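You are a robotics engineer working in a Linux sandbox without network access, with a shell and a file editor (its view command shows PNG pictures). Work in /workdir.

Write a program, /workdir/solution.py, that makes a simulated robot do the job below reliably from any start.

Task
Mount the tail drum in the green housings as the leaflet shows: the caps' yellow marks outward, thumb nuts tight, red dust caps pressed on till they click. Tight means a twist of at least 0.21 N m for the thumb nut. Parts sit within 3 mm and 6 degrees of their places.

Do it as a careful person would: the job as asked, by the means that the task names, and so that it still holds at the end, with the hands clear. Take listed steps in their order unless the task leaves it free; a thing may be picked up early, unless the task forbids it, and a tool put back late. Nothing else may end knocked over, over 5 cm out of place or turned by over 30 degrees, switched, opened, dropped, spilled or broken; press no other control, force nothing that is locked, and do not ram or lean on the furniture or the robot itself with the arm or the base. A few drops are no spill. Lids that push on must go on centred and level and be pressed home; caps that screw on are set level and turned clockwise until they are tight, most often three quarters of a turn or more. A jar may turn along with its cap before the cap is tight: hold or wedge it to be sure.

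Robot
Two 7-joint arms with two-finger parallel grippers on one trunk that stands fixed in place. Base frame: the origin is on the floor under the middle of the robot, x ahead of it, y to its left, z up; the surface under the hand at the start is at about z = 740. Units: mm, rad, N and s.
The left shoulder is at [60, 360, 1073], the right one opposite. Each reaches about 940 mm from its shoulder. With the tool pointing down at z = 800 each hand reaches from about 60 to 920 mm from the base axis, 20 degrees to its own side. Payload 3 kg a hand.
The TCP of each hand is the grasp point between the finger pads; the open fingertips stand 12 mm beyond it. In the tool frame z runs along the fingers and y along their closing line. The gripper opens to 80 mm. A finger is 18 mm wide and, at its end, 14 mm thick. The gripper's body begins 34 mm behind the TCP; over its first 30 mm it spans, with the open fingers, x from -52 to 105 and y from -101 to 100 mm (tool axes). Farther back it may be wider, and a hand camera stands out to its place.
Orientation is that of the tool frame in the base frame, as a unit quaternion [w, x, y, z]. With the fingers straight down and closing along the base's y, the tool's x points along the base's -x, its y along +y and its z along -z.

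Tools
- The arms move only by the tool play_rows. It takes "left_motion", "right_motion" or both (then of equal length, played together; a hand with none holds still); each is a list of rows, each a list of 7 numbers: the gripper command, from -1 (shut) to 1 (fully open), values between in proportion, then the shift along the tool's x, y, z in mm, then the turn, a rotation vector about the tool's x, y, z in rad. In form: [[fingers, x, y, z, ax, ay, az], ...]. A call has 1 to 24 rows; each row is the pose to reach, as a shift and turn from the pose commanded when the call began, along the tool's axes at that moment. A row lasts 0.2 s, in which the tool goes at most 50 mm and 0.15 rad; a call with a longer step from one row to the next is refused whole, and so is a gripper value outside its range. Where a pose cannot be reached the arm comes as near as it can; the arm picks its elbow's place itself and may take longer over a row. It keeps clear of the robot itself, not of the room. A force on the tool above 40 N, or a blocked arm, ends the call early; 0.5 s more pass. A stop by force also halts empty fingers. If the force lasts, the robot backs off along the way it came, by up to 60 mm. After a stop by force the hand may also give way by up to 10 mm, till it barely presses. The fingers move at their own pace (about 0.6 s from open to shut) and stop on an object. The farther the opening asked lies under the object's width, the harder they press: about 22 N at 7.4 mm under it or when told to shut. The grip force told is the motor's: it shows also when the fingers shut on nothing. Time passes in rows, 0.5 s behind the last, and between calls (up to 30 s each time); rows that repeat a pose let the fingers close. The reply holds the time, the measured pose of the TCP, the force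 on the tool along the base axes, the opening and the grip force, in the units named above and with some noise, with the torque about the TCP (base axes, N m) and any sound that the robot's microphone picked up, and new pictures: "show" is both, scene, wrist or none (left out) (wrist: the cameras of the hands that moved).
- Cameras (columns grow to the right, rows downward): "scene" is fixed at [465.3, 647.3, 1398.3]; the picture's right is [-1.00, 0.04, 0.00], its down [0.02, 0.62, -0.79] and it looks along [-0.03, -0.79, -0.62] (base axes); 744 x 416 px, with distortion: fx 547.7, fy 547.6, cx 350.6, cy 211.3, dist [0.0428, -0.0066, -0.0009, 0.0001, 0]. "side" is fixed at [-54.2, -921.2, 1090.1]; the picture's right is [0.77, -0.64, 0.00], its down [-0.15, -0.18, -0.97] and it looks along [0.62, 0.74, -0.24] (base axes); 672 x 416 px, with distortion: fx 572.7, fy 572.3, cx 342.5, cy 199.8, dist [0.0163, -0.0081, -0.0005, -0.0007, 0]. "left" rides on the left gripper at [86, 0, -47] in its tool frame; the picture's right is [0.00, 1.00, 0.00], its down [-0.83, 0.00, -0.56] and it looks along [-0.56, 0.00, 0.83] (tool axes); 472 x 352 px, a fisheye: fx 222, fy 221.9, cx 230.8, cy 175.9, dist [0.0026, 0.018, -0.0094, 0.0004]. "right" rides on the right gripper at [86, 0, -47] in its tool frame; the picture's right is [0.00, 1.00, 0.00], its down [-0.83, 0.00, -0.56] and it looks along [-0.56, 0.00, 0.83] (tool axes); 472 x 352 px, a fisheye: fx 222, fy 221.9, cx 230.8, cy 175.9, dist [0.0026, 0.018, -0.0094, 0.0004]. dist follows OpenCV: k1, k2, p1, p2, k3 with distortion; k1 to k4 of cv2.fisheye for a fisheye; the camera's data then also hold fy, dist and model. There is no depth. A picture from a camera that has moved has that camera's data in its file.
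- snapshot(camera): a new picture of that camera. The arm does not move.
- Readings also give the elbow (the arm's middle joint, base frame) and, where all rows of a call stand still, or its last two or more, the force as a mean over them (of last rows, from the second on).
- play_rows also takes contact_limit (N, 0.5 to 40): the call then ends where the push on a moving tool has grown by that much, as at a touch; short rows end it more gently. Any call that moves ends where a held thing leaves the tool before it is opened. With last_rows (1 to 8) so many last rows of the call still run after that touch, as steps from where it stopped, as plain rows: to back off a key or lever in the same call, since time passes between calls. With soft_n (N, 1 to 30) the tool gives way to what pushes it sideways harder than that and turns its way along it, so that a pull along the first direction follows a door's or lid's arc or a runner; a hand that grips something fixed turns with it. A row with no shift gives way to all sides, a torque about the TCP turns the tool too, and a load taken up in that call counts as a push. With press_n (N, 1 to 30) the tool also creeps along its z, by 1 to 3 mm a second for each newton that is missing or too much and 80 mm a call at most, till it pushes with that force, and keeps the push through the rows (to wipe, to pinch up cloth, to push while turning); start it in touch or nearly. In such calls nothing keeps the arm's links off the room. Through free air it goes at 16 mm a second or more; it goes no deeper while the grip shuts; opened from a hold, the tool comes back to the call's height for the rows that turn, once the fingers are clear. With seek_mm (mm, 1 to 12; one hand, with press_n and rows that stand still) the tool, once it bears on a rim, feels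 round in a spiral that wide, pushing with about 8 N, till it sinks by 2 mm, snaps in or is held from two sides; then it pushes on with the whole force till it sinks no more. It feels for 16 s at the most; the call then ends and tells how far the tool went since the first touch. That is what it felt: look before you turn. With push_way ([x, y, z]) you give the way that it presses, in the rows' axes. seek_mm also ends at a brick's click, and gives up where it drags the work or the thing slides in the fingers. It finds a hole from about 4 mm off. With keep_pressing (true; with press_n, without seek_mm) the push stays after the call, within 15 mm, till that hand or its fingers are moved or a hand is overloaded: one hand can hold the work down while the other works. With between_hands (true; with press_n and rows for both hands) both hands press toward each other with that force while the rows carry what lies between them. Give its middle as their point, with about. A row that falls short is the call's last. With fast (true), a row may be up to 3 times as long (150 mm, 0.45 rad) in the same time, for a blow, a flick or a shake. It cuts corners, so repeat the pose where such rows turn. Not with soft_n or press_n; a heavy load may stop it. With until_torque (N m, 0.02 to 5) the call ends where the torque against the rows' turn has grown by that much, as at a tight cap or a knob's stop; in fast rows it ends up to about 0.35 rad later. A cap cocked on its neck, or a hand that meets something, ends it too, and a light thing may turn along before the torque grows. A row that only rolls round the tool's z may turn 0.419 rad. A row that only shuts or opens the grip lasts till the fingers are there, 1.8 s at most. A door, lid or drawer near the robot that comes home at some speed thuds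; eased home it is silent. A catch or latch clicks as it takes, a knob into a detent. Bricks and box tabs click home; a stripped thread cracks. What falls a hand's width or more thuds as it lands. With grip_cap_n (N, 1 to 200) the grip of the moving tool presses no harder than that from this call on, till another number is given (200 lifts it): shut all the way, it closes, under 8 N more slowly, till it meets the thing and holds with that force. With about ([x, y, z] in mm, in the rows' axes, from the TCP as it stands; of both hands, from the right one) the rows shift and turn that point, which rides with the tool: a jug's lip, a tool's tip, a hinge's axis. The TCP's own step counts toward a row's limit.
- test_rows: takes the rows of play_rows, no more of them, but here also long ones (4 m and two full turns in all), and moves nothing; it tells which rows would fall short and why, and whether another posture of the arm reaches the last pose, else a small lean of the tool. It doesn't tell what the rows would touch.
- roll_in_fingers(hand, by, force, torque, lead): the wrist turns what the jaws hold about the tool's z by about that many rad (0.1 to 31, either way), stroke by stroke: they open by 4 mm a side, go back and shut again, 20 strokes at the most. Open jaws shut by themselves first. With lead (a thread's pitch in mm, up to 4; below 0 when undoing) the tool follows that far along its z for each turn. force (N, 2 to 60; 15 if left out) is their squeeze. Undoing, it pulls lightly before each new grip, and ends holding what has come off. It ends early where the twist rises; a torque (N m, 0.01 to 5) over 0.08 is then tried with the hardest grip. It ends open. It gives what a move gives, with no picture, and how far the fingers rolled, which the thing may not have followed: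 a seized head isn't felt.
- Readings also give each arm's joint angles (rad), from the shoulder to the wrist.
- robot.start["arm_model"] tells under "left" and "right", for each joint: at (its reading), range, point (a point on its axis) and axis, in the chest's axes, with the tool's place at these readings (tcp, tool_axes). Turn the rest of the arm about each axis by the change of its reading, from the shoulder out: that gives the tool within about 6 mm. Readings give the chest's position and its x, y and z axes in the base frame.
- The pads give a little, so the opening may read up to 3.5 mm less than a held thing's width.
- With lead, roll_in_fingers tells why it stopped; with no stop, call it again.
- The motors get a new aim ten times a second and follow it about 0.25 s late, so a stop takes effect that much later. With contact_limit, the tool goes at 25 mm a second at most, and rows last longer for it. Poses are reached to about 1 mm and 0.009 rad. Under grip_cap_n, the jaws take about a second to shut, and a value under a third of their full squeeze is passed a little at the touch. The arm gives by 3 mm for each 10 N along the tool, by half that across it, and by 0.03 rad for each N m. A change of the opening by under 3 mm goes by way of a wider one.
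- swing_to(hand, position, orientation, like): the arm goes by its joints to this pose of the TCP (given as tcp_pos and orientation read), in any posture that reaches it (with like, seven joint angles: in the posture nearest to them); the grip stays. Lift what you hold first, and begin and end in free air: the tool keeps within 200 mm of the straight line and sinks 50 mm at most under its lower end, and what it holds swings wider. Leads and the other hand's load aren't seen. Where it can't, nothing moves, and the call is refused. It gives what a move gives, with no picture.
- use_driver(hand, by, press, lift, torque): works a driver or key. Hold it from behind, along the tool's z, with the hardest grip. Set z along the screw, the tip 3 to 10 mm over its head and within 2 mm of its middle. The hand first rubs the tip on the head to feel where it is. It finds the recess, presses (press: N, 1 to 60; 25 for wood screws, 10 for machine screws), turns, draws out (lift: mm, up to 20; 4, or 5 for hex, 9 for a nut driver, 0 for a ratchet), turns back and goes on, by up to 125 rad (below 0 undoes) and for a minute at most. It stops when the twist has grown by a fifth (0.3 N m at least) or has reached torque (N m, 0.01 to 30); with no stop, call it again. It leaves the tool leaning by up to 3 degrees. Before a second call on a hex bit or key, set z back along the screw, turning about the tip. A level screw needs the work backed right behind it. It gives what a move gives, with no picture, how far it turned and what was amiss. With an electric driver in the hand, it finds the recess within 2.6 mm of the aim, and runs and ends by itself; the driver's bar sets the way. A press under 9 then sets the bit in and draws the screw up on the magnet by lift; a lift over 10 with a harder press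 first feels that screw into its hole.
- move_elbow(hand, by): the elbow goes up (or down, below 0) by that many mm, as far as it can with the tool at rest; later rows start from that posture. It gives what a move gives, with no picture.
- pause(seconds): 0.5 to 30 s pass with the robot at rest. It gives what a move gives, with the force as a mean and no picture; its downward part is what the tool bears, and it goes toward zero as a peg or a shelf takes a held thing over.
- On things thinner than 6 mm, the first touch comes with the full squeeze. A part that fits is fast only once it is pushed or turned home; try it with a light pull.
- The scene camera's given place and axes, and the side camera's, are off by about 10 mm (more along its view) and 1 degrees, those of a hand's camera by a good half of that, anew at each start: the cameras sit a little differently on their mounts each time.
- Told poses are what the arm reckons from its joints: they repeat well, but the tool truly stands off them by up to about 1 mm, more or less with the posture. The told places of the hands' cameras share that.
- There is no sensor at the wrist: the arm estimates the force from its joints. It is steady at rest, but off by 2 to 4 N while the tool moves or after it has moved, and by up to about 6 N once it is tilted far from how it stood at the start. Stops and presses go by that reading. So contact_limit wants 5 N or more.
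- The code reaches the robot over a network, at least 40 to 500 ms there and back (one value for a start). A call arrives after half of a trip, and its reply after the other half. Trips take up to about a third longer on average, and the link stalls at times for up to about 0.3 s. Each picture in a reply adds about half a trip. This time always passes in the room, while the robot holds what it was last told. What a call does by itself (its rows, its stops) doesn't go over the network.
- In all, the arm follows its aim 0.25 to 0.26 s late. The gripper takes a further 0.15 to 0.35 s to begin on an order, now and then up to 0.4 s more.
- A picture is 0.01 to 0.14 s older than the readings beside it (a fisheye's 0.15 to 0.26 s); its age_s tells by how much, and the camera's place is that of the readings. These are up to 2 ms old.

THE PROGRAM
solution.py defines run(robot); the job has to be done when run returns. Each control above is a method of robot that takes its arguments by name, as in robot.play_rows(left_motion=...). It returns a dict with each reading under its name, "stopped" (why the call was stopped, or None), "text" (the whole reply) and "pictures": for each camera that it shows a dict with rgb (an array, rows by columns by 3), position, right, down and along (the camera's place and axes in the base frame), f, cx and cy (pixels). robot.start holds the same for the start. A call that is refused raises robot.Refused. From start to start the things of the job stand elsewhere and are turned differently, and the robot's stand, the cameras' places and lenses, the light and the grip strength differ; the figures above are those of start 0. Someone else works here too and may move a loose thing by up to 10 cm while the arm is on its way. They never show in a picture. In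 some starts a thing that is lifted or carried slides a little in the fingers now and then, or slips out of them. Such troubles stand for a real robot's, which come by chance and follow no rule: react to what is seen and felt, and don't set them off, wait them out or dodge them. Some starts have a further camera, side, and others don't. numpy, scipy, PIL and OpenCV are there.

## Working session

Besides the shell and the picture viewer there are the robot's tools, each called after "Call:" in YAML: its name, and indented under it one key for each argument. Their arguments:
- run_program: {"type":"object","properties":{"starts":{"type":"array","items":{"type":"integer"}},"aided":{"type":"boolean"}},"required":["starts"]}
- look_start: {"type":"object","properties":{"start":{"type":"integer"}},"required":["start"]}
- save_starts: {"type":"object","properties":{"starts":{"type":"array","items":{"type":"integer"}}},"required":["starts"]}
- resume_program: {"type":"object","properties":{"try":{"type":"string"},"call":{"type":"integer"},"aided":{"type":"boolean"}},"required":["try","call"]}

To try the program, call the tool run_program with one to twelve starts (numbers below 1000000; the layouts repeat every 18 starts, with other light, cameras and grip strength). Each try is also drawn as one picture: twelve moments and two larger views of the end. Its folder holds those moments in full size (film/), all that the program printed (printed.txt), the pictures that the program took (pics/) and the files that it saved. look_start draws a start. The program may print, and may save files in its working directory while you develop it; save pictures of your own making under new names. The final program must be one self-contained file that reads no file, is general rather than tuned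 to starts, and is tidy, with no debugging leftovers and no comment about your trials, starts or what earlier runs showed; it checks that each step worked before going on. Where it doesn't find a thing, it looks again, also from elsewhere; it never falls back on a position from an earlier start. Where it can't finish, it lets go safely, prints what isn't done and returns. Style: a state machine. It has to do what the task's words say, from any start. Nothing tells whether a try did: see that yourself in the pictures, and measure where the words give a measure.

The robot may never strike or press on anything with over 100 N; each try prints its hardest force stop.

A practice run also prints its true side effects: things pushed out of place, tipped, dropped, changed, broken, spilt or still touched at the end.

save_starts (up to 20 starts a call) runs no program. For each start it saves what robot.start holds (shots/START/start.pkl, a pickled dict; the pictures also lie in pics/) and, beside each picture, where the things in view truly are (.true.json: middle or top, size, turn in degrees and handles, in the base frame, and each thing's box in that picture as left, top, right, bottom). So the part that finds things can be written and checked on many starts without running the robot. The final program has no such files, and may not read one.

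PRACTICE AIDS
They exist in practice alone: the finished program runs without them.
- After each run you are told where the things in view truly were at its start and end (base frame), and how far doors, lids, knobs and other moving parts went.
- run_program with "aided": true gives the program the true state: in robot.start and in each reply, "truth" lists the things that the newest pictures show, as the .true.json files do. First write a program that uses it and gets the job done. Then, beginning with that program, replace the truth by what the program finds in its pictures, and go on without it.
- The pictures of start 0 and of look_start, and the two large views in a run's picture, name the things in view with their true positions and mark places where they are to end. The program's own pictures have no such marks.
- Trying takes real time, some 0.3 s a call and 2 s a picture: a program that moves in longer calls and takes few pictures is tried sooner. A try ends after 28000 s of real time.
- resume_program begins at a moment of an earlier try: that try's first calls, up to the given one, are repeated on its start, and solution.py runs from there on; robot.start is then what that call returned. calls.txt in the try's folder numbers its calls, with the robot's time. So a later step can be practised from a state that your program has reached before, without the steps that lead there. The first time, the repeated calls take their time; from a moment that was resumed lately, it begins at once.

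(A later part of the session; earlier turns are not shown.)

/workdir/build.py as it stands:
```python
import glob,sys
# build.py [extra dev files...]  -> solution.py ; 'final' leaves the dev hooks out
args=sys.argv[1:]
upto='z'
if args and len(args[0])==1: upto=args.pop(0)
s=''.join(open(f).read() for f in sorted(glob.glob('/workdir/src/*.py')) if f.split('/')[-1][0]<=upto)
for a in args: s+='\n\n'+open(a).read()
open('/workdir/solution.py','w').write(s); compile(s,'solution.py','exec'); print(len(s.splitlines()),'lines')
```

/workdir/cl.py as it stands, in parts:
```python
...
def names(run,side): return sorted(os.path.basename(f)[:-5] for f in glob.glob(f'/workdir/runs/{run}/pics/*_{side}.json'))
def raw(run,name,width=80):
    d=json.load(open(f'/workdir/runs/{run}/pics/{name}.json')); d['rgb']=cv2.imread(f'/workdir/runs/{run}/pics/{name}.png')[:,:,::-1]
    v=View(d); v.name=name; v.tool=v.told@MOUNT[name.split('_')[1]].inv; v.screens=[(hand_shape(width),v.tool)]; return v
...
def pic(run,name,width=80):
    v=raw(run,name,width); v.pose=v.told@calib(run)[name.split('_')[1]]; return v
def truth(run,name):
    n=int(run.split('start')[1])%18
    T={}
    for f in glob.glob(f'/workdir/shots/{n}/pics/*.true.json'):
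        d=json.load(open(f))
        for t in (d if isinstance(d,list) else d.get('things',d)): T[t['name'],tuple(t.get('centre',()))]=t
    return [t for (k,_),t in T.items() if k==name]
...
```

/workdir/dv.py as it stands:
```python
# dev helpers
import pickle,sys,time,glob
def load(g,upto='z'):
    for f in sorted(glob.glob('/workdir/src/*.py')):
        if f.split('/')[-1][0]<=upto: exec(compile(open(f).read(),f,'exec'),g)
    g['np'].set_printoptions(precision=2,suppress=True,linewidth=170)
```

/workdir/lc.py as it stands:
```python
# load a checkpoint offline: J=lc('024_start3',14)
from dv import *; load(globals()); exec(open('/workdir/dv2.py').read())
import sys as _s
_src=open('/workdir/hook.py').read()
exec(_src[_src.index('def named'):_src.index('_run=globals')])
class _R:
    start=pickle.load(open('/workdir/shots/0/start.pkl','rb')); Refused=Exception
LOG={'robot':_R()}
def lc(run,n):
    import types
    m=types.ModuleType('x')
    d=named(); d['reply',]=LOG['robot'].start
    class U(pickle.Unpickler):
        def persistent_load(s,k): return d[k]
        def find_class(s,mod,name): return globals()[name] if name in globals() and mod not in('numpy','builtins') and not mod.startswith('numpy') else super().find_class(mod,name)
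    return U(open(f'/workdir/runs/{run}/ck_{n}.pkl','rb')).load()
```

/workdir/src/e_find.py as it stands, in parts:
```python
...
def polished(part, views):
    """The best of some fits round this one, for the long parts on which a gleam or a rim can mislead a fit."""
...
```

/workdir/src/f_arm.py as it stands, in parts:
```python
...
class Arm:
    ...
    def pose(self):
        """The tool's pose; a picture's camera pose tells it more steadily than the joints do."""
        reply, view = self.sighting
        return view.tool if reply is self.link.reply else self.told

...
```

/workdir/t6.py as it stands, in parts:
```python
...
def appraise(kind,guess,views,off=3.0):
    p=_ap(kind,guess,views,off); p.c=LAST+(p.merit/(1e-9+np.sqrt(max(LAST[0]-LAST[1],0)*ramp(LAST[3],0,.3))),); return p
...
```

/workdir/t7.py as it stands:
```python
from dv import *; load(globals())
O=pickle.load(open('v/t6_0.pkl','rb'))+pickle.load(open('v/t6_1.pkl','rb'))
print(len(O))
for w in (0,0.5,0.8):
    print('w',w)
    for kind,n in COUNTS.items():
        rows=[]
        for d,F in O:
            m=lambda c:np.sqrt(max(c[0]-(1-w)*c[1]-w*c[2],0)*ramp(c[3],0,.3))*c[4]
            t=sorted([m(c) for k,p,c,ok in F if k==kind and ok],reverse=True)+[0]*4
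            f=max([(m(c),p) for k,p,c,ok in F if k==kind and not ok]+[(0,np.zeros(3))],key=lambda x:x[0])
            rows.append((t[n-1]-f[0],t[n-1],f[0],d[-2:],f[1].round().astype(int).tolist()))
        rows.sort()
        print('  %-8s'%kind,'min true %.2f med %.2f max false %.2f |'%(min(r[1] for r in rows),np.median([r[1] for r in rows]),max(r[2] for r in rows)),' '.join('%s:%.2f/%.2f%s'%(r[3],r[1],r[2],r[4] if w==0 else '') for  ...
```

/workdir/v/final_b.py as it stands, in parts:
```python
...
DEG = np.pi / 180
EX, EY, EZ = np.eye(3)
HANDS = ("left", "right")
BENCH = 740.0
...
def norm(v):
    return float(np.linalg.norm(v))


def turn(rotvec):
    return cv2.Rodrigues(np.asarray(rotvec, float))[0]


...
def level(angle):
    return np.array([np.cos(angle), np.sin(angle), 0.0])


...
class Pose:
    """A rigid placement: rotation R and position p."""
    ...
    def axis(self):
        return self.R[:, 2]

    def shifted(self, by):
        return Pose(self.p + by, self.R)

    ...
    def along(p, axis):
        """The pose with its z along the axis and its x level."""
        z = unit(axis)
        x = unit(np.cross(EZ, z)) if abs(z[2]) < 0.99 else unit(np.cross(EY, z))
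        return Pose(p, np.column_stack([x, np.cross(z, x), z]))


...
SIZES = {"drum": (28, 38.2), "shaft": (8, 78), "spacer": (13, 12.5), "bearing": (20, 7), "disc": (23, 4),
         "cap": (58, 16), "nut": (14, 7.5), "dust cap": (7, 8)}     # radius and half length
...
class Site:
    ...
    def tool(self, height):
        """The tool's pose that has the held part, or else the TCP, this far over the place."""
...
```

```bash
cd /workdir && for s in 106 99; do echo == $s; awk '/STATE SHAFT/{f=1} f' runs/067_start$s/printed.txt | grep -a -v "^ *$" | cut -c1-170 | grep -av "truth\|stock" | head -60; done
```

```text
== 106
STATE SHAFT t169 call 73 j [[-0.2, 0.3, 0.6], [-0.2, -0.6, -0.1]]
pick right shaft cost 0.0 True [376.09 -30.09 767.39] moved [ 0.56  1.55 -0.62] merit 0.57 w 15.4 [1.23 0.   2.27] t183
   hold v41 shaft  [26.23  0.    2.27] firm [ 0.    0.69 -0.06] free [-0.21  0.7  -0.06] ax [-0.   -0.03 -0.02] 0.56
   hold v42 shaft  [26.23  0.    2.27] firm [-0.    0.76 -0.2 ] free [ 0.21  0.78 -0.29] ax [-0.   -0.06  0.16] 0.65
   aim mismatch [-0.9   2.    0.74]
   [90 t202] play_rows stopped in row 5 (right hand): TOUCH []
   [92 t204] play_rows stopped in row 5 (right hand): TOUCH []
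   [94 t206] play_rows stopped in row 5 (right hand): TOUCH []
   [96 t209] play_rows stopped in row 5 (right hand): TOUCH []
   [98 t211] play_rows stopped in row 5 (right hand): TOUCH []
   [100 t214] play_rows stopped in row 5 (right hand): TOUCH []
   [102 t216] play_rows stopped in row 4 (right hand): TOUCH []
HOLD_KEPT False 0.13 shift [0.   0.05 0.2 ]
   hold v45 shaft SLID [26.23  0.    2.27] firm [-0.7  -0.02 -4.09] free [-0.72  0.05 -4.14] ax [ -8.06  -0.02 -29.26] 0.28
TROUBLE While putting the shaft through the drum: the shaft does not find its way in. t221 call 107 views 46
STATE RECOVER t221 call 107 j [[-0.2, 0.3, 0.6], [0.1, 0.0, 0.1]]
STATE SHAFT t236 call 114 j [[-0.4, 0.3, 0.4], [-0.4, -0.2, 0.5]]
   hold v50 shaft  [25.53 -0.02 -1.82] firm [0.05 0.01 0.09] free [ 0.06 -0.02  0.11] ax [-0.05  0.02 -0.08] 0.17
   [118 t249] play_rows stopped in row 4 (right hand): TOUCH []
   [120 t251] play_rows stopped in row 3 (right hand): TOUCH []
FERRY put down shaft [ 550.05 -330.89  756.99]
AGAIN shaft [ 550.05 -330.89  756.99] -> (array([ 554.77, -303.25,  748.03]), array([-0.01, -1.  ,  0.  ]), 0.39)
pick right shaft cost 0.1 False [ 554.77 -303.25  748.03] moved [ 4.72 27.64 -8.96] merit 0.39 w 25.6 None t263
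AGAIN shaft [ 554.77 -303.25  748.03] -> (array([ 554.73, -303.24,  747.97]), array([-0.01, -1.  ,  0.  ]), 0.39)
pick right shaft cost 2.0 False [ 554.73 -303.24  747.97] moved [-0.04  0.01 -0.05] merit 0.39 w 25.6 None t276
pick right shaft cost 2.1 True [ 554.88 -302.15  747.78] moved [ 0.15  1.09 -0.2 ] merit 0.28 w 15.6 [4.43 0.   7.05] t290
   hold v59 shaft  [4.43 0.   7.05] firm [-0.36  0.77  0.48] free [-0.48  0.76  0.58] ax [-0.01  0.03 -0.02] 0.65
FERRY put down shaft [ 666.35 -161.64  747.29]
pick right shaft cost 0.1 True [ 665.15 -160.93  747.23] moved [-1.2   0.71 -0.06] merit 0.31 w 15.6 [0.44 0.   6.98] t312
   hold v63 shaft  [0.44 0.   6.98] firm [-0.06  0.45  0.03] free [-0.07  0.65  0.26] ax [-0.   -0.09  0.3 ] 0.57
   hold v64 shaft  [0.44 0.   6.98] firm [ 0.02  0.59 -0.22] free [-0.01  0.73  0.18] ax [-0.   -0.14  0.  ] 0.67
   aim mismatch [-0.26  2.14  0.94]
HOLD_KEPT True 0.64 shift [0.06 0.61 0.07]
STATE RINGS t336 call 165 j [[-0.2, 0.3, 0.6], [0.2, 0.1, -0.0]]
BORE EMPTY False
   near v69 -0.25 shaft -8.0
AGAIN spacer [ 610.97 -217.94  752.97] -> (array([ 611.71, -218.66,  753.09]), array([-0.87,  0.49,  0.  ]), 0.45)
pick right spacer cost 0.6 False [ 611.71 -218.66  753.09] moved [ 0.74 -0.72  0.11] merit 0.45 w 34.6 None t355
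pick right spacer cost 0.6 False [ 611.31 -218.89  753.06] moved [-0.4  -0.23 -0.03] merit 0.45 w 34.6 None t366
AGAIN spacer [ 611.31 -218.89  753.06] -> (array([ 685.49, -187.83,  753.03]), array([-0.12,  0.99, -0.  ]), 0.52)
pick right spacer cost 1.5 False [ 685.49 -187.83  753.03] moved [74.18 31.06 -0.03] merit 0.52 w 34.6 None t380
pick right spacer cost 4.4 True [ 685.92 -187.41  753.05] moved [0.42 0.42 0.02] merit 0.50 w 25.1 [1.44 0.   6.8 ] t394
   hold v81 spacer  [1.44 0.   6.8 ] firm [0.02 0.56 0.22] free [-0.06  0.59  0.28] ax [-0.    0.   -0.21] 0.70
   hold v82 spacer  [1.44 0.   6.8 ] firm [0.1  0.65 0.2 ] free [0.09 0.73 0.2 ] ax [-0.    0.01 -0.13] 0.73
   aim mismatch [-0.35  1.86  0.97]
   tip v85 True 0.80@-6
   rings {('spacer', -1): -50.9}
Traceback (most recent call last):
  File "solution.py", line 2487, in run
    try: globals().get('main',_run)(LOG['robot'])
         ~~~~~~~~~~~~~~~~~~~~~~~~~~^^^^^^^^^^^^^^
  File "solution.py", line 2544, in main
    else: Job(robot).run()
          ~~~~~~~~~~~~~~^^
  File "solution.py", line 2529, in job_run
    try: state=self.states[state]() or self.due()
                                       ~~~~~~~~^^
  File "solution.py", line 2555, in due
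    if s.stack.rings: raise RuntimeError('enough')
                      ^^^^^^^^^^^^^^^^^^^^^^^^^^^^
== 99
STATE SHAFT t191 call 75 j [[-0.2, 0.3, 0.6], [-0.1, -0.6, -0.2]]
pick right shaft cost 1.2 True [424.78 -72.15 767.84] moved [ 0.24  1.43 -0.08] merit 0.51 w 15.5 [0.35 0.   2.22] t206
   hold v41 shaft  [25.35  0.    2.22] firm [0.   0.5  0.06] free [0.2  0.49 0.05] ax [-0.    0.05 -0.04] 0.58
   hold v42 shaft  [25.35  0.    2.22] firm [0.   0.58 0.05] free [0.07 0.59 0.06] ax [-0.    0.01 -0.1 ] 0.58
   aim mismatch [-1.14  1.39  0.16]
   [92 t228] play_rows stopped in row 5 (right hand): TOUCH []
   [94 t230] play_rows stopped in row 5 (right hand): TOUCH []
   [96 t233] play_rows stopped in row 4 (right hand): TOUCH []
   [98 t236] play_rows stopped in row 5 (right hand): TOUCH []
   [100 t238] play_rows stopped in row 4 (right hand): TOUCH []
   [102 t241] play_rows stopped in row 4 (right hand): TOUCH []
   [104 t243] play_rows stopped in row 4 (right hand): TOUCH []
   [106 t246] play_rows stopped in row 4 (right hand): TOUCH []
   [108 t248] play_rows stopped in row 3 (right hand): TOUCH []
HOLD_KEPT False 0.11 shift [0.01 1.05 0.28]
   hold v45 shaft SLID [25.35  0.    2.22] firm [-0.2   0.74 13.67] free [-0.43  0.69 14.74] ax [-7.67  0.04 28.83] 0.34
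TROUBLE While putting the shaft through the drum: the shaft does not find its way in. t252 call 111 views 46
STATE RECOVER t252 call 111 j [[-0.2, 0.3, 0.5], [0.0, 0.0, 0.2]]
STATE SHAFT t268 call 118 j [[-0.3, 0.3, 0.5], [-0.6, -0.2, 0.6]]
   [119 t276] swing_to  []
   SWING right [ 473.4 -381.2 1001.2] [-0.11, -0.164, 0.063, 2.407, -0.003, 1.155, -0.044]
   hold v50 shaft  [25.15  0.74 15.88] firm [ 0.02  0.09 -0.03] free [0.3  0.06 0.04] ax [-0.07  0.02  0.12] 0.23
   [124 t287] play_rows stopped in row 3 (right hand): TOUCH []
   [126 t290] play_rows stopped in row 2 (right hand): TOUCH []
FERRY put down shaft [ 693.15 -276.04  753.96]
AGAIN shaft [ 693.15 -276.04  753.96] -> (array([ 668.32, -260.96,  748.07]), array([ 0.86, -0.5 , -0.  ]), 0.38)
pick right shaft cost 0.5 False [ 668.32 -260.96  748.07] moved [-24.83  15.08  -5.89] merit 0.38 w 25.7 None t307
pick right shaft cost 0.5 True [ 668.06 -260.9   747.84] moved [-0.26  0.06 -0.23] merit 0.49 w 15.6 [0.17 0.   7.56] t321
   hold v57 shaft  [0.17 0.   7.56] firm [-0.13  0.34  0.53] free [-0.25  0.46  1.32] ax [ 0.    0.01 -0.65] 0.67
   hold v58 shaft  [0.17 0.   7.56] firm [0.42 0.5  0.53] free [0.42 0.64 1.14] ax [ 0.    0.01 -0.15] 0.65
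   aim mismatch [-0.88  2.01  0.26]
HOLD_KEPT True 0.65 shift [-0.17  1.24  0.16]
STATE RINGS t345 call 153 j [[-0.2, 0.3, 0.6], [0.0, 0.1, 0.1]]
BORE EMPTY False
   near v63 -0.5 shaft -8.0
AGAIN spacer [ 468.69 -276.89  752.9 ] -> (array([ 468.28, -275.99,  753.05]), array([-0.01,  1.  ,  0.  ]), 0.47)
pick right spacer cost 0.1 False [ 468.28 -275.99  753.05] moved [-0.41  0.91  0.15] merit 0.47 w 35.4 None t368
pick right spacer cost 0.1 True [ 468.31 -275.49  753.  ] moved [ 0.03  0.5  -0.05] merit 0.52 w 25.2 [0.8 0.  2.6] t383
   hold v70 spacer  [0.8 0.  2.6] firm [0.22 0.49 0.14] free [0.38 0.51 0.06] ax [ 0.    0.   -0.15] 0.66
   hold v71 spacer  [0.8 0.  2.6] firm [0.27 0.52 0.16] free [ 0.65  0.62 -0.01] ax [ 0.    0.01 -0.01] 0.69
   aim mismatch [-1.46  1.77  0.72]
   tip v74 True 0.89@-6
   rings {('spacer', -1): -50.5}
Traceback (most recent call last):
  File "solution.py", line 2487, in run
    try: globals().get('main',_run)(LOG['robot'])
         ~~~~~~~~~~~~~~~~~~~~~~~~~~^^^^^^^^^^^^^^
  File "solution.py", line 2544, in main
    else: Job(robot).run()
          ~~~~~~~~~~~~~~^^
  File "solution.py", line 2529, in job_run
    try: state=self.states[state]() or self.due()
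                                       ~~~~~~~~^^
  File "solution.py", line 2555, in due
    if s.stack.rings: raise RuntimeError('enough')
                      ^^^^^^^^^^^^^^^^^^^^^^^^^^^^
RuntimeError: enough
```

```bash
cd /workdir && cat > t15.py <<'EOF'
exec(open('/workdir/cl.py').read().split("if __name__")[0])
runs=sorted(os.path.basename(d) for d in glob.glob('/workdir/runs/06[04]_start*'))
rng=np.random.default_rng(0)
for r in runs[int(sys.argv[1])::2]:
    s=r[4:]
    allv=[(n,raw(r,n).tool) for side in HANDS for n in names(r,side)[12:]]
    for name,kind in (('tail drum','drum'),('drum shaft','shaft'),('housing cap','cap')):
        for t in truth(r,name):
            c=np.array(t['centre']); yaw=t['yaw']*DEG
            T=Pose([c[0],c[1],BENCH],turn(yaw*EZ)) if kind=='cap' else Pose.along(c,level(yaw))
            cand=sorted([(int(n.split('_')[0]),n) for n,tool in allv if norm(tool.p+70*tool.axis-c)<30 and tool.axis[2]<-0.6])
            if not cand: continue
            v=pic(r,cand[0][1],70 if kind=='drum' else 40)
            a=max((appraise(kind,T,[v],o) for o in (3,5)),key=lambda p:p.merit); p=polished(a,[v])
            al=T.R[:,0] if kind=='cap' else T.axis
            b=max((appraise(kind,T.shifted(rng.choice([-1,1])*0.4*max(SIZES[kind])*al),[v],o) for o in (3,5)),key=lambda p:p.merit); q=polished(b,[v])
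            s+=' | %s %.1f>%.1f (%.2f) off:%.2f>%.1f'%(kind[0],norm(a.pose.p-T.p),norm(p.pose.p-T.p),p.merit,b.merit,norm(q.pose.p-T.p))
    print(s,flush=True)
EOF
time (python t15.py 0 > v/c0.txt 2>&1 & python t15.py 1 > v/c1.txt 2>&1; wait); cat v/c0.txt v/c1.txt; head -30 t6.py
```

```text
start88 | d 1.1>1.1 (0.65) off:0.32>1.1 | s 1.4>1.5 (0.55) off:0.37>1.6 | c 0.2>0.2 (0.00) off:0.02>24.2 | c 1.6>1.6 (0.02) off:0.02>23.4
start90 | d 0.8>1.0 (0.65) off:0.31>0.8 | s 1.1>1.1 (0.62) off:0.41>1.1 | c 0.8>0.8 (0.02) off:0.03>24.5 | c 0.9>0.9 (0.01) off:0.02>25.4
start92 | d 1.1>1.1 (0.67) off:0.32>1.1 | s 1.0>1.0 (0.62) off:0.40>2.9 | c 0.9>0.9 (0.02) off:0.02>24.1 | c 2.0>2.0 (0.00) off:0.02>23.6
start94 | d 1.0>1.0 (0.63) off:0.29>1.0 | s 2.1>2.1 (0.60) off:0.41>2.1 | c 0.5>0.5 (0.02) off:0.03>24.5 | c 1.1>1.1 (0.01) off:0.02>23.0
start96 | d 1.5>1.6 (0.66) off:0.28>1.6 | s 1.8>1.8 (0.61) off:0.38>1.8 | c 0.9>0.9 (0.04) off:0.04>25.3 | c 1.2>1.2 (0.02) off:0.03>23.9
start98 | d 1.0>1.0 (0.64) off:0.21>1.0 | s 2.2>2.2 (0.60) off:0.38>1.9 | c 1.5>1.5 (0.02) off:0.04>25.1 | c 0.1>0.1 (0.01) off:0.01>23.7
start100 | d 1.1>1.2 (0.65) off:0.31>1.2 | s 1.1>1.1 (0.47) off:0.29>1.1 | c 0.5>0.5 (0.00) off:0.03>24.0 | c 2.5>2.5 (0.02) off:0.02>24.1
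start102 | d 1.0>1.2 (0.62) off:0.26>1.2 | s 1.3>1.3 (0.54) off:0.30>1.3 | c 0.5>0.5 (0.03) off:0.04>22.1 | c 1.7>1.7 (0.00) off:0.03>23.4
start104 | d 0.7>0.7 (0.63) off:0.29>0.8 | s 0.6>0.6 (0.64) off:0.44>0.6 | c 1.3>1.3 (0.00) off:0.02>24.5 | c 1.0>1.0 (0.00) off:0.02>23.7
start106 | d 1.1>1.2 (0.65) off:0.25>1.2 | s 1.4>1.5 (0.56) off:0.32>1.5
start108 | d 1.0>1.0 (0.65) off:0.31>1.0 | s 2.5>2.5 (0.61) off:0.40>2.5 | c 1.8>1.8 (0.01) off:0.02>26.7 | c 1.7>1.7 (0.01) off:0.02>23.5
start110 | d 0.8>0.8 (0.65) off:0.28>0.9 | s 2.0>2.1 (0.63) off:0.41>2.1 | c 0.4>0.4 (0.01) off:0.02>22.9 | c 0.7>0.7 (0.01) off:0.02>24.5
start89 | d 0.9>0.9 (0.64) off:0.32>0.9 | s 1.4>1.4 (0.54) off:0.35>1.4
start91 | d 1.1>1.1 (0.62) off:0.27>1.1 | s 1.4>1.5 (0.55) off:0.34>0.7 | c 1.0>1.0 (0.02) off:0.03>23.3 | c 0.2>0.2 (0.01) off:0.02>24.7
start93 | d 0.9>0.9 (0.68) off:0.21>0.9 | s 1.4>1.5 (0.65) off:0.38>2.2 | c 0.6>0.6 (0.02) off:0.03>24.4 | c 1.6>1.6 (0.02) off:0.01>22.3
start95 | d 1.8>1.8 (0.63) off:0.31>1.8 | s 1.1>1.1 (0.61) off:0.41>1.6 | c 1.3>1.3 (0.00) off:0.02>24.4 | c 1.2>1.2 (0.01) off:0.03>24.2
start97 | d 0.8>0.9 (0.65) off:0.29>0.9 | s 1.9>1.9 (0.56) off:0.35>2.0
start99 | d 1.7>1.7 (0.69) off:0.29>1.8 | s 1.6>1.6 (0.51) off:0.33>2.9 | c 1.7>1.7 (0.01) off:0.02>24.1 | c 0.8>0.8 (0.01) off:0.02>25.0
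start101 | d 0.6>0.6 (0.62) off:0.18>15.6 | s 1.6>1.6 (0.51) off:0.32>1.0 | c 0.7>0.7 (0.01) off:0.03>24.2 | c 1.5>1.5 (0.01) off:0.02>25.3
start103 | d 1.6>1.6 (0.65) off:0.32>1.6 | s 1.3>1.3 (0.57) off:0.33>1.3 | c 0.7>0.7 (0.00) off:0.03>23.8 | c 1.8>1.8 (0.01) off:0.04>23.9
start105 | d 1.5>1.6 (0.63) off:0.30>1.6 | s 2.0>2.1 (0.61) off:0.39>2.1 | c 1.6>1.6 (0.01) off:0.00>25.2 | c 1.9>1.9 (0.01) off:0.03>23.5
start107 | d 1.8>1.7 (0.62) off:0.32>1.7 | s 1.4>1.4 (0.56) off:0.32>1.4 | c 0.9>0.9 (0.02) off:0.03>23.4 | c 0.0>0.0 (0.01) off:0.02>22.6
start109 | d 2.1>2.2 (0.66) off:0.29>2.1 | s 1.3>1.3 (0.52) off:0.32>2.2 | c 2.9>2.9 (0.02) off:0.02>22.5 | c 1.9>1.9 (0.01) off:0.02>22.2
start111 | d 1.0>1.1 (0.66) off:0.20>1.0 | s 1.8>1.8 (0.65) off:0.39>3.7 | c 1.3>1.3 (0.01) off:0.04>22.7 | c 1.0>1.0 (0.01) off:0.02>26.0
# margins of the first survey:  t6.py PART(0/1) kinds
from dv import *; load(globals()); exec(open('/workdir/dv2.py').read())
def colour_match(kind, poses, views):
    points = np.array([pose(SHAPES[kind].core) for pose in poses])
    sums = np.zeros((6, len(poses)))
    for view in views:
        pixels = view.project(points)
        around = outline(pixels, 1.5 + 3 * view.focal[0] / norm(view.pose.p - poses[0].p))
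        inner, outer = sample(view.clear, pixels), sample(view.clear, around)
        own = view.tints[TINTS[kind]]
        o=sample(own, around) * outer
        worst=ndimage.uniform_filter1d(o,16,axis=1,mode='wrap').max(1)*40
        sums += [(sample(own, pixels) * inner).sum(1), inner.sum(1), o.sum(1),
                 (sample(view.tints["wood"], around) * outer).sum(1), outer.sum(1),worst]
    global LAST; LAST=(sums[0] / (sums[1] + 3))[0],(sums[2] / (sums[4] + 1))[0],(sums[5] / (sums[4] + 1))[0],(sums[3] / (sums[4] + 1))[0]
    return sums[0] / (sums[1] + 3) - sums[2] / (sums[4] + 1), ramp(sums[3] / (sums[4] + 1), 0, 0.3)
_ap=appraise
def appraise(kind,guess,views,off=3.0):
    p=_ap(kind,guess,views,off); p.c=LAST+(p.merit/(1e-9+np.sqrt(max(LAST[0]-LAST[1],0)*ramp(LAST[3],0,.3))),); return p
TR=pickle.load(open('/workdir/v/truth.pkl','rb'))
out=[]
ds=[d for p in('026','027','046','052','059') for d in sorted(glob.glob('/workdir/runs/%s_*'%p))][int(sys.argv[1])::2]
for d in ds:
    L,V=loadrun(d); N=[n for n in L['notes'] if n[0]=='base' and len(n[1])>2]
    n=[n for n in N if min(n[1])>=17][0]; k=18 if max(n[1])<26 else 20; W=V[k:k+8]
    B=Bench(Pose(*n[3])); B.leaflet=find_leaflet(W,B.base); t=time.time()
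    F=distinct([p for kind in COUNTS for p in B.candidates(kind,W,B.base.p[:2]-[20,0],(335,500))])
    T=[(KIND[t['name']],truth_pose(t)) for t in TR[int(d.split('start')[-1])%18] if t['name'] in KIND]
    out.append((d,[(p.kind,p.pose.p,p.c,any(k==p.kind and norm(q.p-p.pose.p)<8 for k,q in T)) for p in F]))
    print(d[-7:],'%.0fs'%(time.time()-t),flush=True)
real	0m30.662s
user	0m55.035s
sys	0m2.003s
```

```bash
cd /workdir && sed -i "s/T=Pose(\[c\[0\],c\[1\],BENCH\],turn(yaw\*EZ)) if kind=='cap' else Pose.along(c,level(yaw))/T=truth_pose(t)/; s/for name,kind in (('tail drum','drum'),('drum shaft','shaft'),('housing cap','cap'))/for name,kind in (('housing cap','cap'),)/" t15.py && (python t15.py 0 > v/c0.txt 2>&1 & python t15.py 1 > v/c1.txt 2>&1; wait); cat v/c0.txt v/c1.txt; time (python t6.py 0 > v/c0.txt 2>&1 & python t6.py 1 > v/c1.txt 2>&1; wait); tail -n 3 v/c0.txt; python t7.py | head -10 | cut -c1-220
```

```text
start88 | c 0.7>0.8 (0.67) off:0.21>0.8 | c 1.2>1.3 (0.63) off:0.20>21.2
start90 | c 1.1>1.1 (0.66) off:0.19>22.3 | c 1.3>1.4 (0.67) off:0.14>22.3
start92 | c 1.3>1.3 (0.67) off:0.22>1.3 | c 1.9>1.9 (0.66) off:0.17>21.7
start94 | c 0.8>0.8 (0.63) off:0.17>20.9 | c 1.7>1.8 (0.64) off:0.18>19.1
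start96 | c 1.8>1.9 (0.69) off:0.22>1.8 | c 1.2>1.3 (0.65) off:0.20>19.5
start98 | c 1.3>1.3 (0.65) off:0.23>1.3 | c 1.3>1.4 (0.70) off:0.18>22.6
start100 | c 0.9>1.1 (0.66) off:0.19>20.2 | c 1.5>1.5 (0.64) off:0.19>20.0
start102 | c 0.9>1.0 (0.65) off:0.18>22.2 | c 1.7>1.8 (0.63) off:0.23>1.7
start104 | c 0.8>1.0 (0.63) off:0.19>20.2 | c 0.9>1.0 (0.67) off:0.19>20.2
start106
start108 | c 1.1>1.1 (0.66) off:0.18>19.4 | c 1.7>1.7 (0.63) off:0.19>20.0
start110 | c 0.6>0.9 (0.65) off:0.24>0.7 | c 0.9>1.1 (0.66) off:0.21>0.9
start89
start91 | c 1.4>1.5 (0.63) off:0.14>22.8 | c 1.5>1.7 (0.63) off:0.19>21.6
start93 | c 0.4>0.4 (0.70) off:0.19>23.7 | c 1.7>1.7 (0.68) off:0.18>23.6
start95 | c 1.1>1.2 (0.68) off:0.21>1.1 | c 1.3>1.4 (0.64) off:0.18>24.5
start97
start99 | c 1.0>1.1 (0.65) off:0.16>22.8 | c 0.8>1.0 (0.63) off:0.18>20.3
start101 | c 1.1>1.1 (0.65) off:0.16>20.9 | c 1.4>1.6 (0.60) off:0.21>1.4
start103 | c 0.6>0.6 (0.00) off:0.00>24.6 | c 1.7>1.7 (0.66) off:0.20>21.6
start105 | c 1.1>1.1 (0.67) off:0.21>1.1 | c 1.2>1.3 (0.67) off:0.20>1.2
start107 | c 0.9>1.0 (0.65) off:0.19>21.0 | c 2.3>2.4 (0.70) off:0.21>2.3
start109 | c 2.0>2.0 (0.64) off:0.18>23.5 | c 2.4>2.7 (0.63) off:0.20>2.4
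start111 | c 1.0>1.1 (0.66) off:0.21>1.1 | c 1.8>1.9 (0.66) off:0.20>1.8
Still running in the background as job /tmp/bash_jobs.1000/f5d14f3a9d19 (pid 16300).
```

```bash
cd /workdir; wc -l v/c0.txt v/c1.txt; tail -n 3 v/c0.txt
```

```text
 14 v/c0.txt
 14 v/c1.txt
 28 total
start56 34s
start58 37s
start60 44s
```

```bash
cd /workdir && python build.py && python -m pyflakes solution.py 2>&1 | head; python -c "import solution" && awk 'length>130' solution.py | wc -l && cp solution.py v/final_c.py && rm -rf src_bak12 && cp -r src src_bak12 && diff v/final_b.py solution.py
```

```text
2409 lines
python3.13: No module named pyflakes
0
725c725,726
<     steps = [[*(5 * along), 0, 0, 0], [*(2.5 * np.cross(along, EZ)), 0, 0, 0], [0, 0, 0, 0, 0, 3 * DEG]]
---
>     steps = [[*(slide * along), 0, 0, 0] for slide in np.arange(5, 0.6 * max(SIZES[part.kind]), 7)]
>     steps += [[*(2.5 * np.cross(along, EZ)), 0, 0, 0], [0, 0, 0, 0, 0, 3 * DEG]]
1098c1099,1100
<             slides = [(0, tilt) for tilt in (0, -8, 8, -16, 16)] + [(-2.5, 0), (2.5, 0)] * (not plain)
---
>             tilts = (0, -8, 8, -16, 16) + (-24, 24, -32, 32) * (held.kind == "shaft")
>             slides = [(0, tilt) for tilt in tilts] + [(-2.5, 0), (2.5, 0)] * (not plain)
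1450c1452,1453
<         seen = close = max((appraise(part.kind, part.pose, [view], off) for off in (3, 5)), key=lambda seen: seen.merit)
---
>         close = max((appraise(part.kind, part.pose, [view], off) for off in (3, 5)), key=lambda seen: seen.merit)
>         seen = close = polished(close, [view])
1714a1718,1723
>     def bore_is_empty(self):
>         view = self.holder.look()
>         face = self.drum_pose(view) @ Pose(-DRUM_END * EZ)
>         bore, around = (np.median(sample(view.opponent[..., 0], view.project(face(radius * FAN)))) for radius in (4, 18))
>         return bore < 0.2 * around
> 
1796,1798c1805,1815
<     def note_miss(self):
<         """Goes on to the next aim; after the last one the part has to be set down and taken anew."""
<         self.misses = (self.misses + 1) % len(AIM_OFFSETS)
---
>     def hold_kept(self, held, drum):
>         """Whether the feeder's camera still sees its part in the fingers as it sat when it was aimed."""
>         view = self.feeder.look()
>         view.screens = view.screens[:1]
>         seen = fit(self.feeder.held.shape, view.tool @ held, [view], [1.5, 0.6, 1.5, 0.1, 1.5, 0.1], view.tool.R,
>                    self.pieces(drum), (4, 3, 2, 1.5, 1.5))
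>         return seen.support > 0.27
> 
>     def note_miss(self, hold_kept=True):
>         """Goes on to the next aim; after the last one, or if it has shifted, the part is set down and taken anew."""
>         self.misses = (self.misses + 1) % len(AIM_OFFSETS) * hold_kept
1807c1824,1825
<         if reached < -SHAFT_END:
---
>         hold_kept = self.hold_kept(held, axis)
>         if reached < -SHAFT_END or not hold_kept:
1809c1827,1828
<             self.note_miss()
---
>             self.feeder.check_hold(self.feeder.look())
>             self.note_miss(hold_kept)
1816a1836,1838
>         if not self.rings and self.bore_is_empty():
>             self.shaft = None
>             raise Trouble("the shaft is not in the drum")
```

Call:
run_program:
  starts: [112,113,114,115,116,117,118,119,120,121,122,123]

```text
start 112: the simulator could not run this start; take another

start 113: the simulator could not run this start; take another

start 114: the simulator could not run this start; take another

start 115: the simulator could not run this start; take another

start 116: the simulator could not run this start; take another

start 117: the simulator could not run this start; take another

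start 118: the program ran to its end; ended at 743 s after 285 calls; force stops 0; side effects: none; picture: runs/068_start118/film.png
truly, at the start (base frame, mm): tail drum middle [411.0, 145.0, 786.0], turned -94.0 degrees; drum shaft middle [400.0, -15.0, 768.0], turned -94.0 degrees; brass spacer middle [372.0, 322.0, 753.0], turned 134.0 degrees; ball bearing middle [506.0, 360.0, 760.0], turned 104.0 degrees; end disc middle [400.0, 226.0, 780.0], turned -99.0 degrees; housing cap middle [608.0, 303.0, 763.0], turned 157.0 degrees; brass spacer middle [519.0, -358.0, 753.0], turned 7.0 degrees; ball bearing middle [494.0, -164.0, 760.0], turned -59.0 degrees; end disc middle [354.0, -294.0, 780.0], turned -92.0 degrees; housing cap middle [427.0, -366.0, 763.0], turned 95.0 degrees; dust cap middle [532.0, 236.0, 748.0], turned 140.0 degrees; thumb nut middle [347.0, 335.0, 747.0], turned -154.0 degrees; thumb nut middle [675.0, 186.0, 747.0], turned 138.0 degrees; dust cap middle [328.0, -39.0, 748.0], turned 122.0 degrees; thumb nut middle [604.0, -305.0, 747.0], turned 158.0 degrees; thumb nut middle [662.0, 5.0, 747.0], turned 102.0 degrees
truly, at the end (base frame, mm): tail drum middle [535.0, 329.0, 768.0], turned -59.0 degrees; drum shaft middle [535.0, 328.0, 768.0], turned 121.0 degrees; brass spacer middle [509.0, 372.0, 766.0], turned -59.0 degrees; ball bearing middle [498.0, 389.0, 766.0], turned -59.0 degrees; end disc middle [400.0, 226.0, 780.0], turned -99.0 degrees; housing cap middle [608.0, 303.0, 763.0], turned 157.0 degrees; brass spacer middle [563.0, 281.0, 769.0], turned -59.0 degrees; ball bearing middle [484.0, 51.0, 753.0], turned -180.0 degrees; end disc middle [354.0, -294.0, 780.0], turned -92.0 degrees; housing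 cap middle [427.0, -366.0, 763.0], turned 95.0 degrees; dust cap middle [532.0, 236.0, 748.0], turned 140.0 degrees; thumb nut middle [347.0, 335.0, 747.0], turned -154.0 degrees; thumb nut middle [675.0, 186.0, 747.0], turned 138.0 degrees; dust cap middle [328.0, -39.0, 748.0], turned 122.0 degrees; thumb nut middle [604.0, -305.0, 747.0], turned 158.0 degrees; thumb nut middle [662.0, 5.0, 747.0], turned 102.0 degrees
While putting on the spacers and bearings: the bearing slipped out of the fingers.
While putting on the spacers and bearings: no bearing is seen within reach.
While putting on the spacers and bearings: the right hand did not get to where it was sent.
While putting on the spacers and bearings: no bearing is seen within reach.
While putting on the spacers and bearings: no bearing is seen within reach.
While putting on the spacers and bearings: the right hand did not get to where it was sent.
Not done: putting on the spacers and bearings; setting the drum into the housings; fitting the end discs; fitting the caps; fitting and tightening the thumb nuts; pressing on the dust caps; the last look at the work.

start 119: the simulator could not run this start; take another

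start 120: the simulator could not run this start; take another

start 121: the simulator could not run this start; take another

start 122: the simulator could not run this start; take another

start 123: the simulator could not run this start; take another
```

```bash
cd /workdir; cat /tmp/bash_jobs.1000/f5d14f3a9d19/stdout | tail -n 14; cat /tmp/bash_jobs.1000/f5d14f3a9d19/stderr | tail -n 5; ls -la --time-style=full-iso runs | tail -n 6; ls runs/068_*; free -m; df -h /workdir /tmp | cat; du -sh runs v 2>/dev/null; ps aux --sort=-%cpu | head -5 | cut -c1-160
```

```text
start82 39s
start84 41s
start86 33s
54
w 0
  drum     min true 0.52 med 0.68 max false 0.21 | 67:0.52/0.13[324, 173, 786] 86:0.59/0.19[224, 219, 786] 79:0.58/0.16[275, -245, 786] 29:0.66/0.20[222, 180, 768]
  shaft    min true 0.38 med 0.55 max false 0.44 | 83:0.44/0.38[343, -163, 748] 79:0.39/0.32[359, -148, 748] 52:0.52/0.44[378, -32, 748] 75:0.52/0.38[320, 6, 748]
  spacer   min true 0.40 med 0.53 max false 0.00 | 45:0.40/0.00[0, 0, 0] 84:0.41/0.00[0, 0, 0] 86:0.42/0.00[0, 0, 0] 67:0.44/0.00[0, 0, 0]
  bearing  min true 0.30 med 0.43 max false 0.23 | 57:0.31/0.22[582, -412, 760] 75:0.32/0.16[345, -415, 760] 21:0.30/0.14[357, -415, 747] 33:0.36/0.15[578, -418, 747]
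  disc     min true 0.50 med 0.61 max false 0.20 | 64:0.53/0.15[353, -320, 744] 36:0.55/0.14[400, 129, 744] 82:0.55/0.15[350, -320, 744] 45:0.61/0.20[357, -399, 744]
  cap      min true 0.47 med 0.56 max false 0.00 | 36:0.47/0.00[0, 0, 0] 35:0.48/0.00[0, 0, 0] 68:0.49/0.00[0, 0, 0] 81:0.50/0.00[0, 0, 0]
  nut      min true 0.41 med 0.56 max false 0.00 | 40:0.41/0.00[0, 0, 0] 67:0.42/0.00[0, 0, 0] 47:0.44/0.00[0, 0, 0] 45:0.46/0.00[0, 0, 0]
  dust cap min true 0.21 med 0.60 max false 0.19 | 21:0.21/0.15[422, -408, 747] 57:0.22/0.14[421, -409, 747] 75:0.35/0.17[422, -408, 747] 86:0.44/0.16[419, -557, 747]
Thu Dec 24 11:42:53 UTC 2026

real	44m42.583s
user	34m40.807s
sys	2m1.530s
drwxr-xr-x   4 agent agent 4096 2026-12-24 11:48:11.924591350 +0000 068_start118
drwxr-xr-x   4 agent agent 4096 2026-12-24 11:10:26.524508552 +0000 068_start119
drwxr-xr-x   4 agent agent 4096 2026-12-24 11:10:28.724508632 +0000 068_start120
drwxr-xr-x   4 agent agent 4096 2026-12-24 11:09:16.908506008 +0000 068_start121
drwxr-xr-x   4 agent agent 4096 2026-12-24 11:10:29.836508673 +0000 068_start122
drwxr-xr-x   4 agent agent 4096 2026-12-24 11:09:55.596507422 +0000 068_start123
runs/068_start112:
pics
printed.txt
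solution.py

runs/068_start113:
pics
printed.txt
solution.py

runs/068_start114:
pics
printed.txt
solution.py

runs/068_start115:
pics
printed.txt
solution.py

runs/068_start116:
pics
printed.txt
solution.py

runs/068_start117:
pics
printed.txt
solution.py

runs/068_start118:
calls.txt
film
film.png
pics
printed.txt
solution.py

runs/068_start119:
pics
printed.txt
solution.py

runs/068_start120:
pics
printed.txt
solution.py

runs/068_start121:
pics
printed.txt
solution.py

runs/068_start122:
pics
printed.txt
solution.py

runs/068_start123:
pics
printed.txt
solution.py
               total        used        free      shared  buff/cache   available
Mem:            3984         396        3317          13         524        3588
Swap:              0           0           0
Filesystem      Size  Used Avail Use% Mounted on
/dev/vda        252G   23G   59G  28% /
/dev/vda        252G   23G   59G  28% /
22G	runs
27M	v
USER       PID %CPU %MEM    VSZ   RSS TTY      STAT START   TIME COMMAND
root         1  0.5  0.3  67540 15544 ?        S<Ll Dec23   6:20 /process_api --firecracker-init --addr 0.0.0.0:2024 --max-ws-buffer-size 32768 --block-local-co
root     31019  0.3  0.0      0     0 ?        I    11:38   0:01 [kdamond.0]
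root        51  0.2  0.0      0     0 ?        S    Dec23   2:47 [kswapd0]
```

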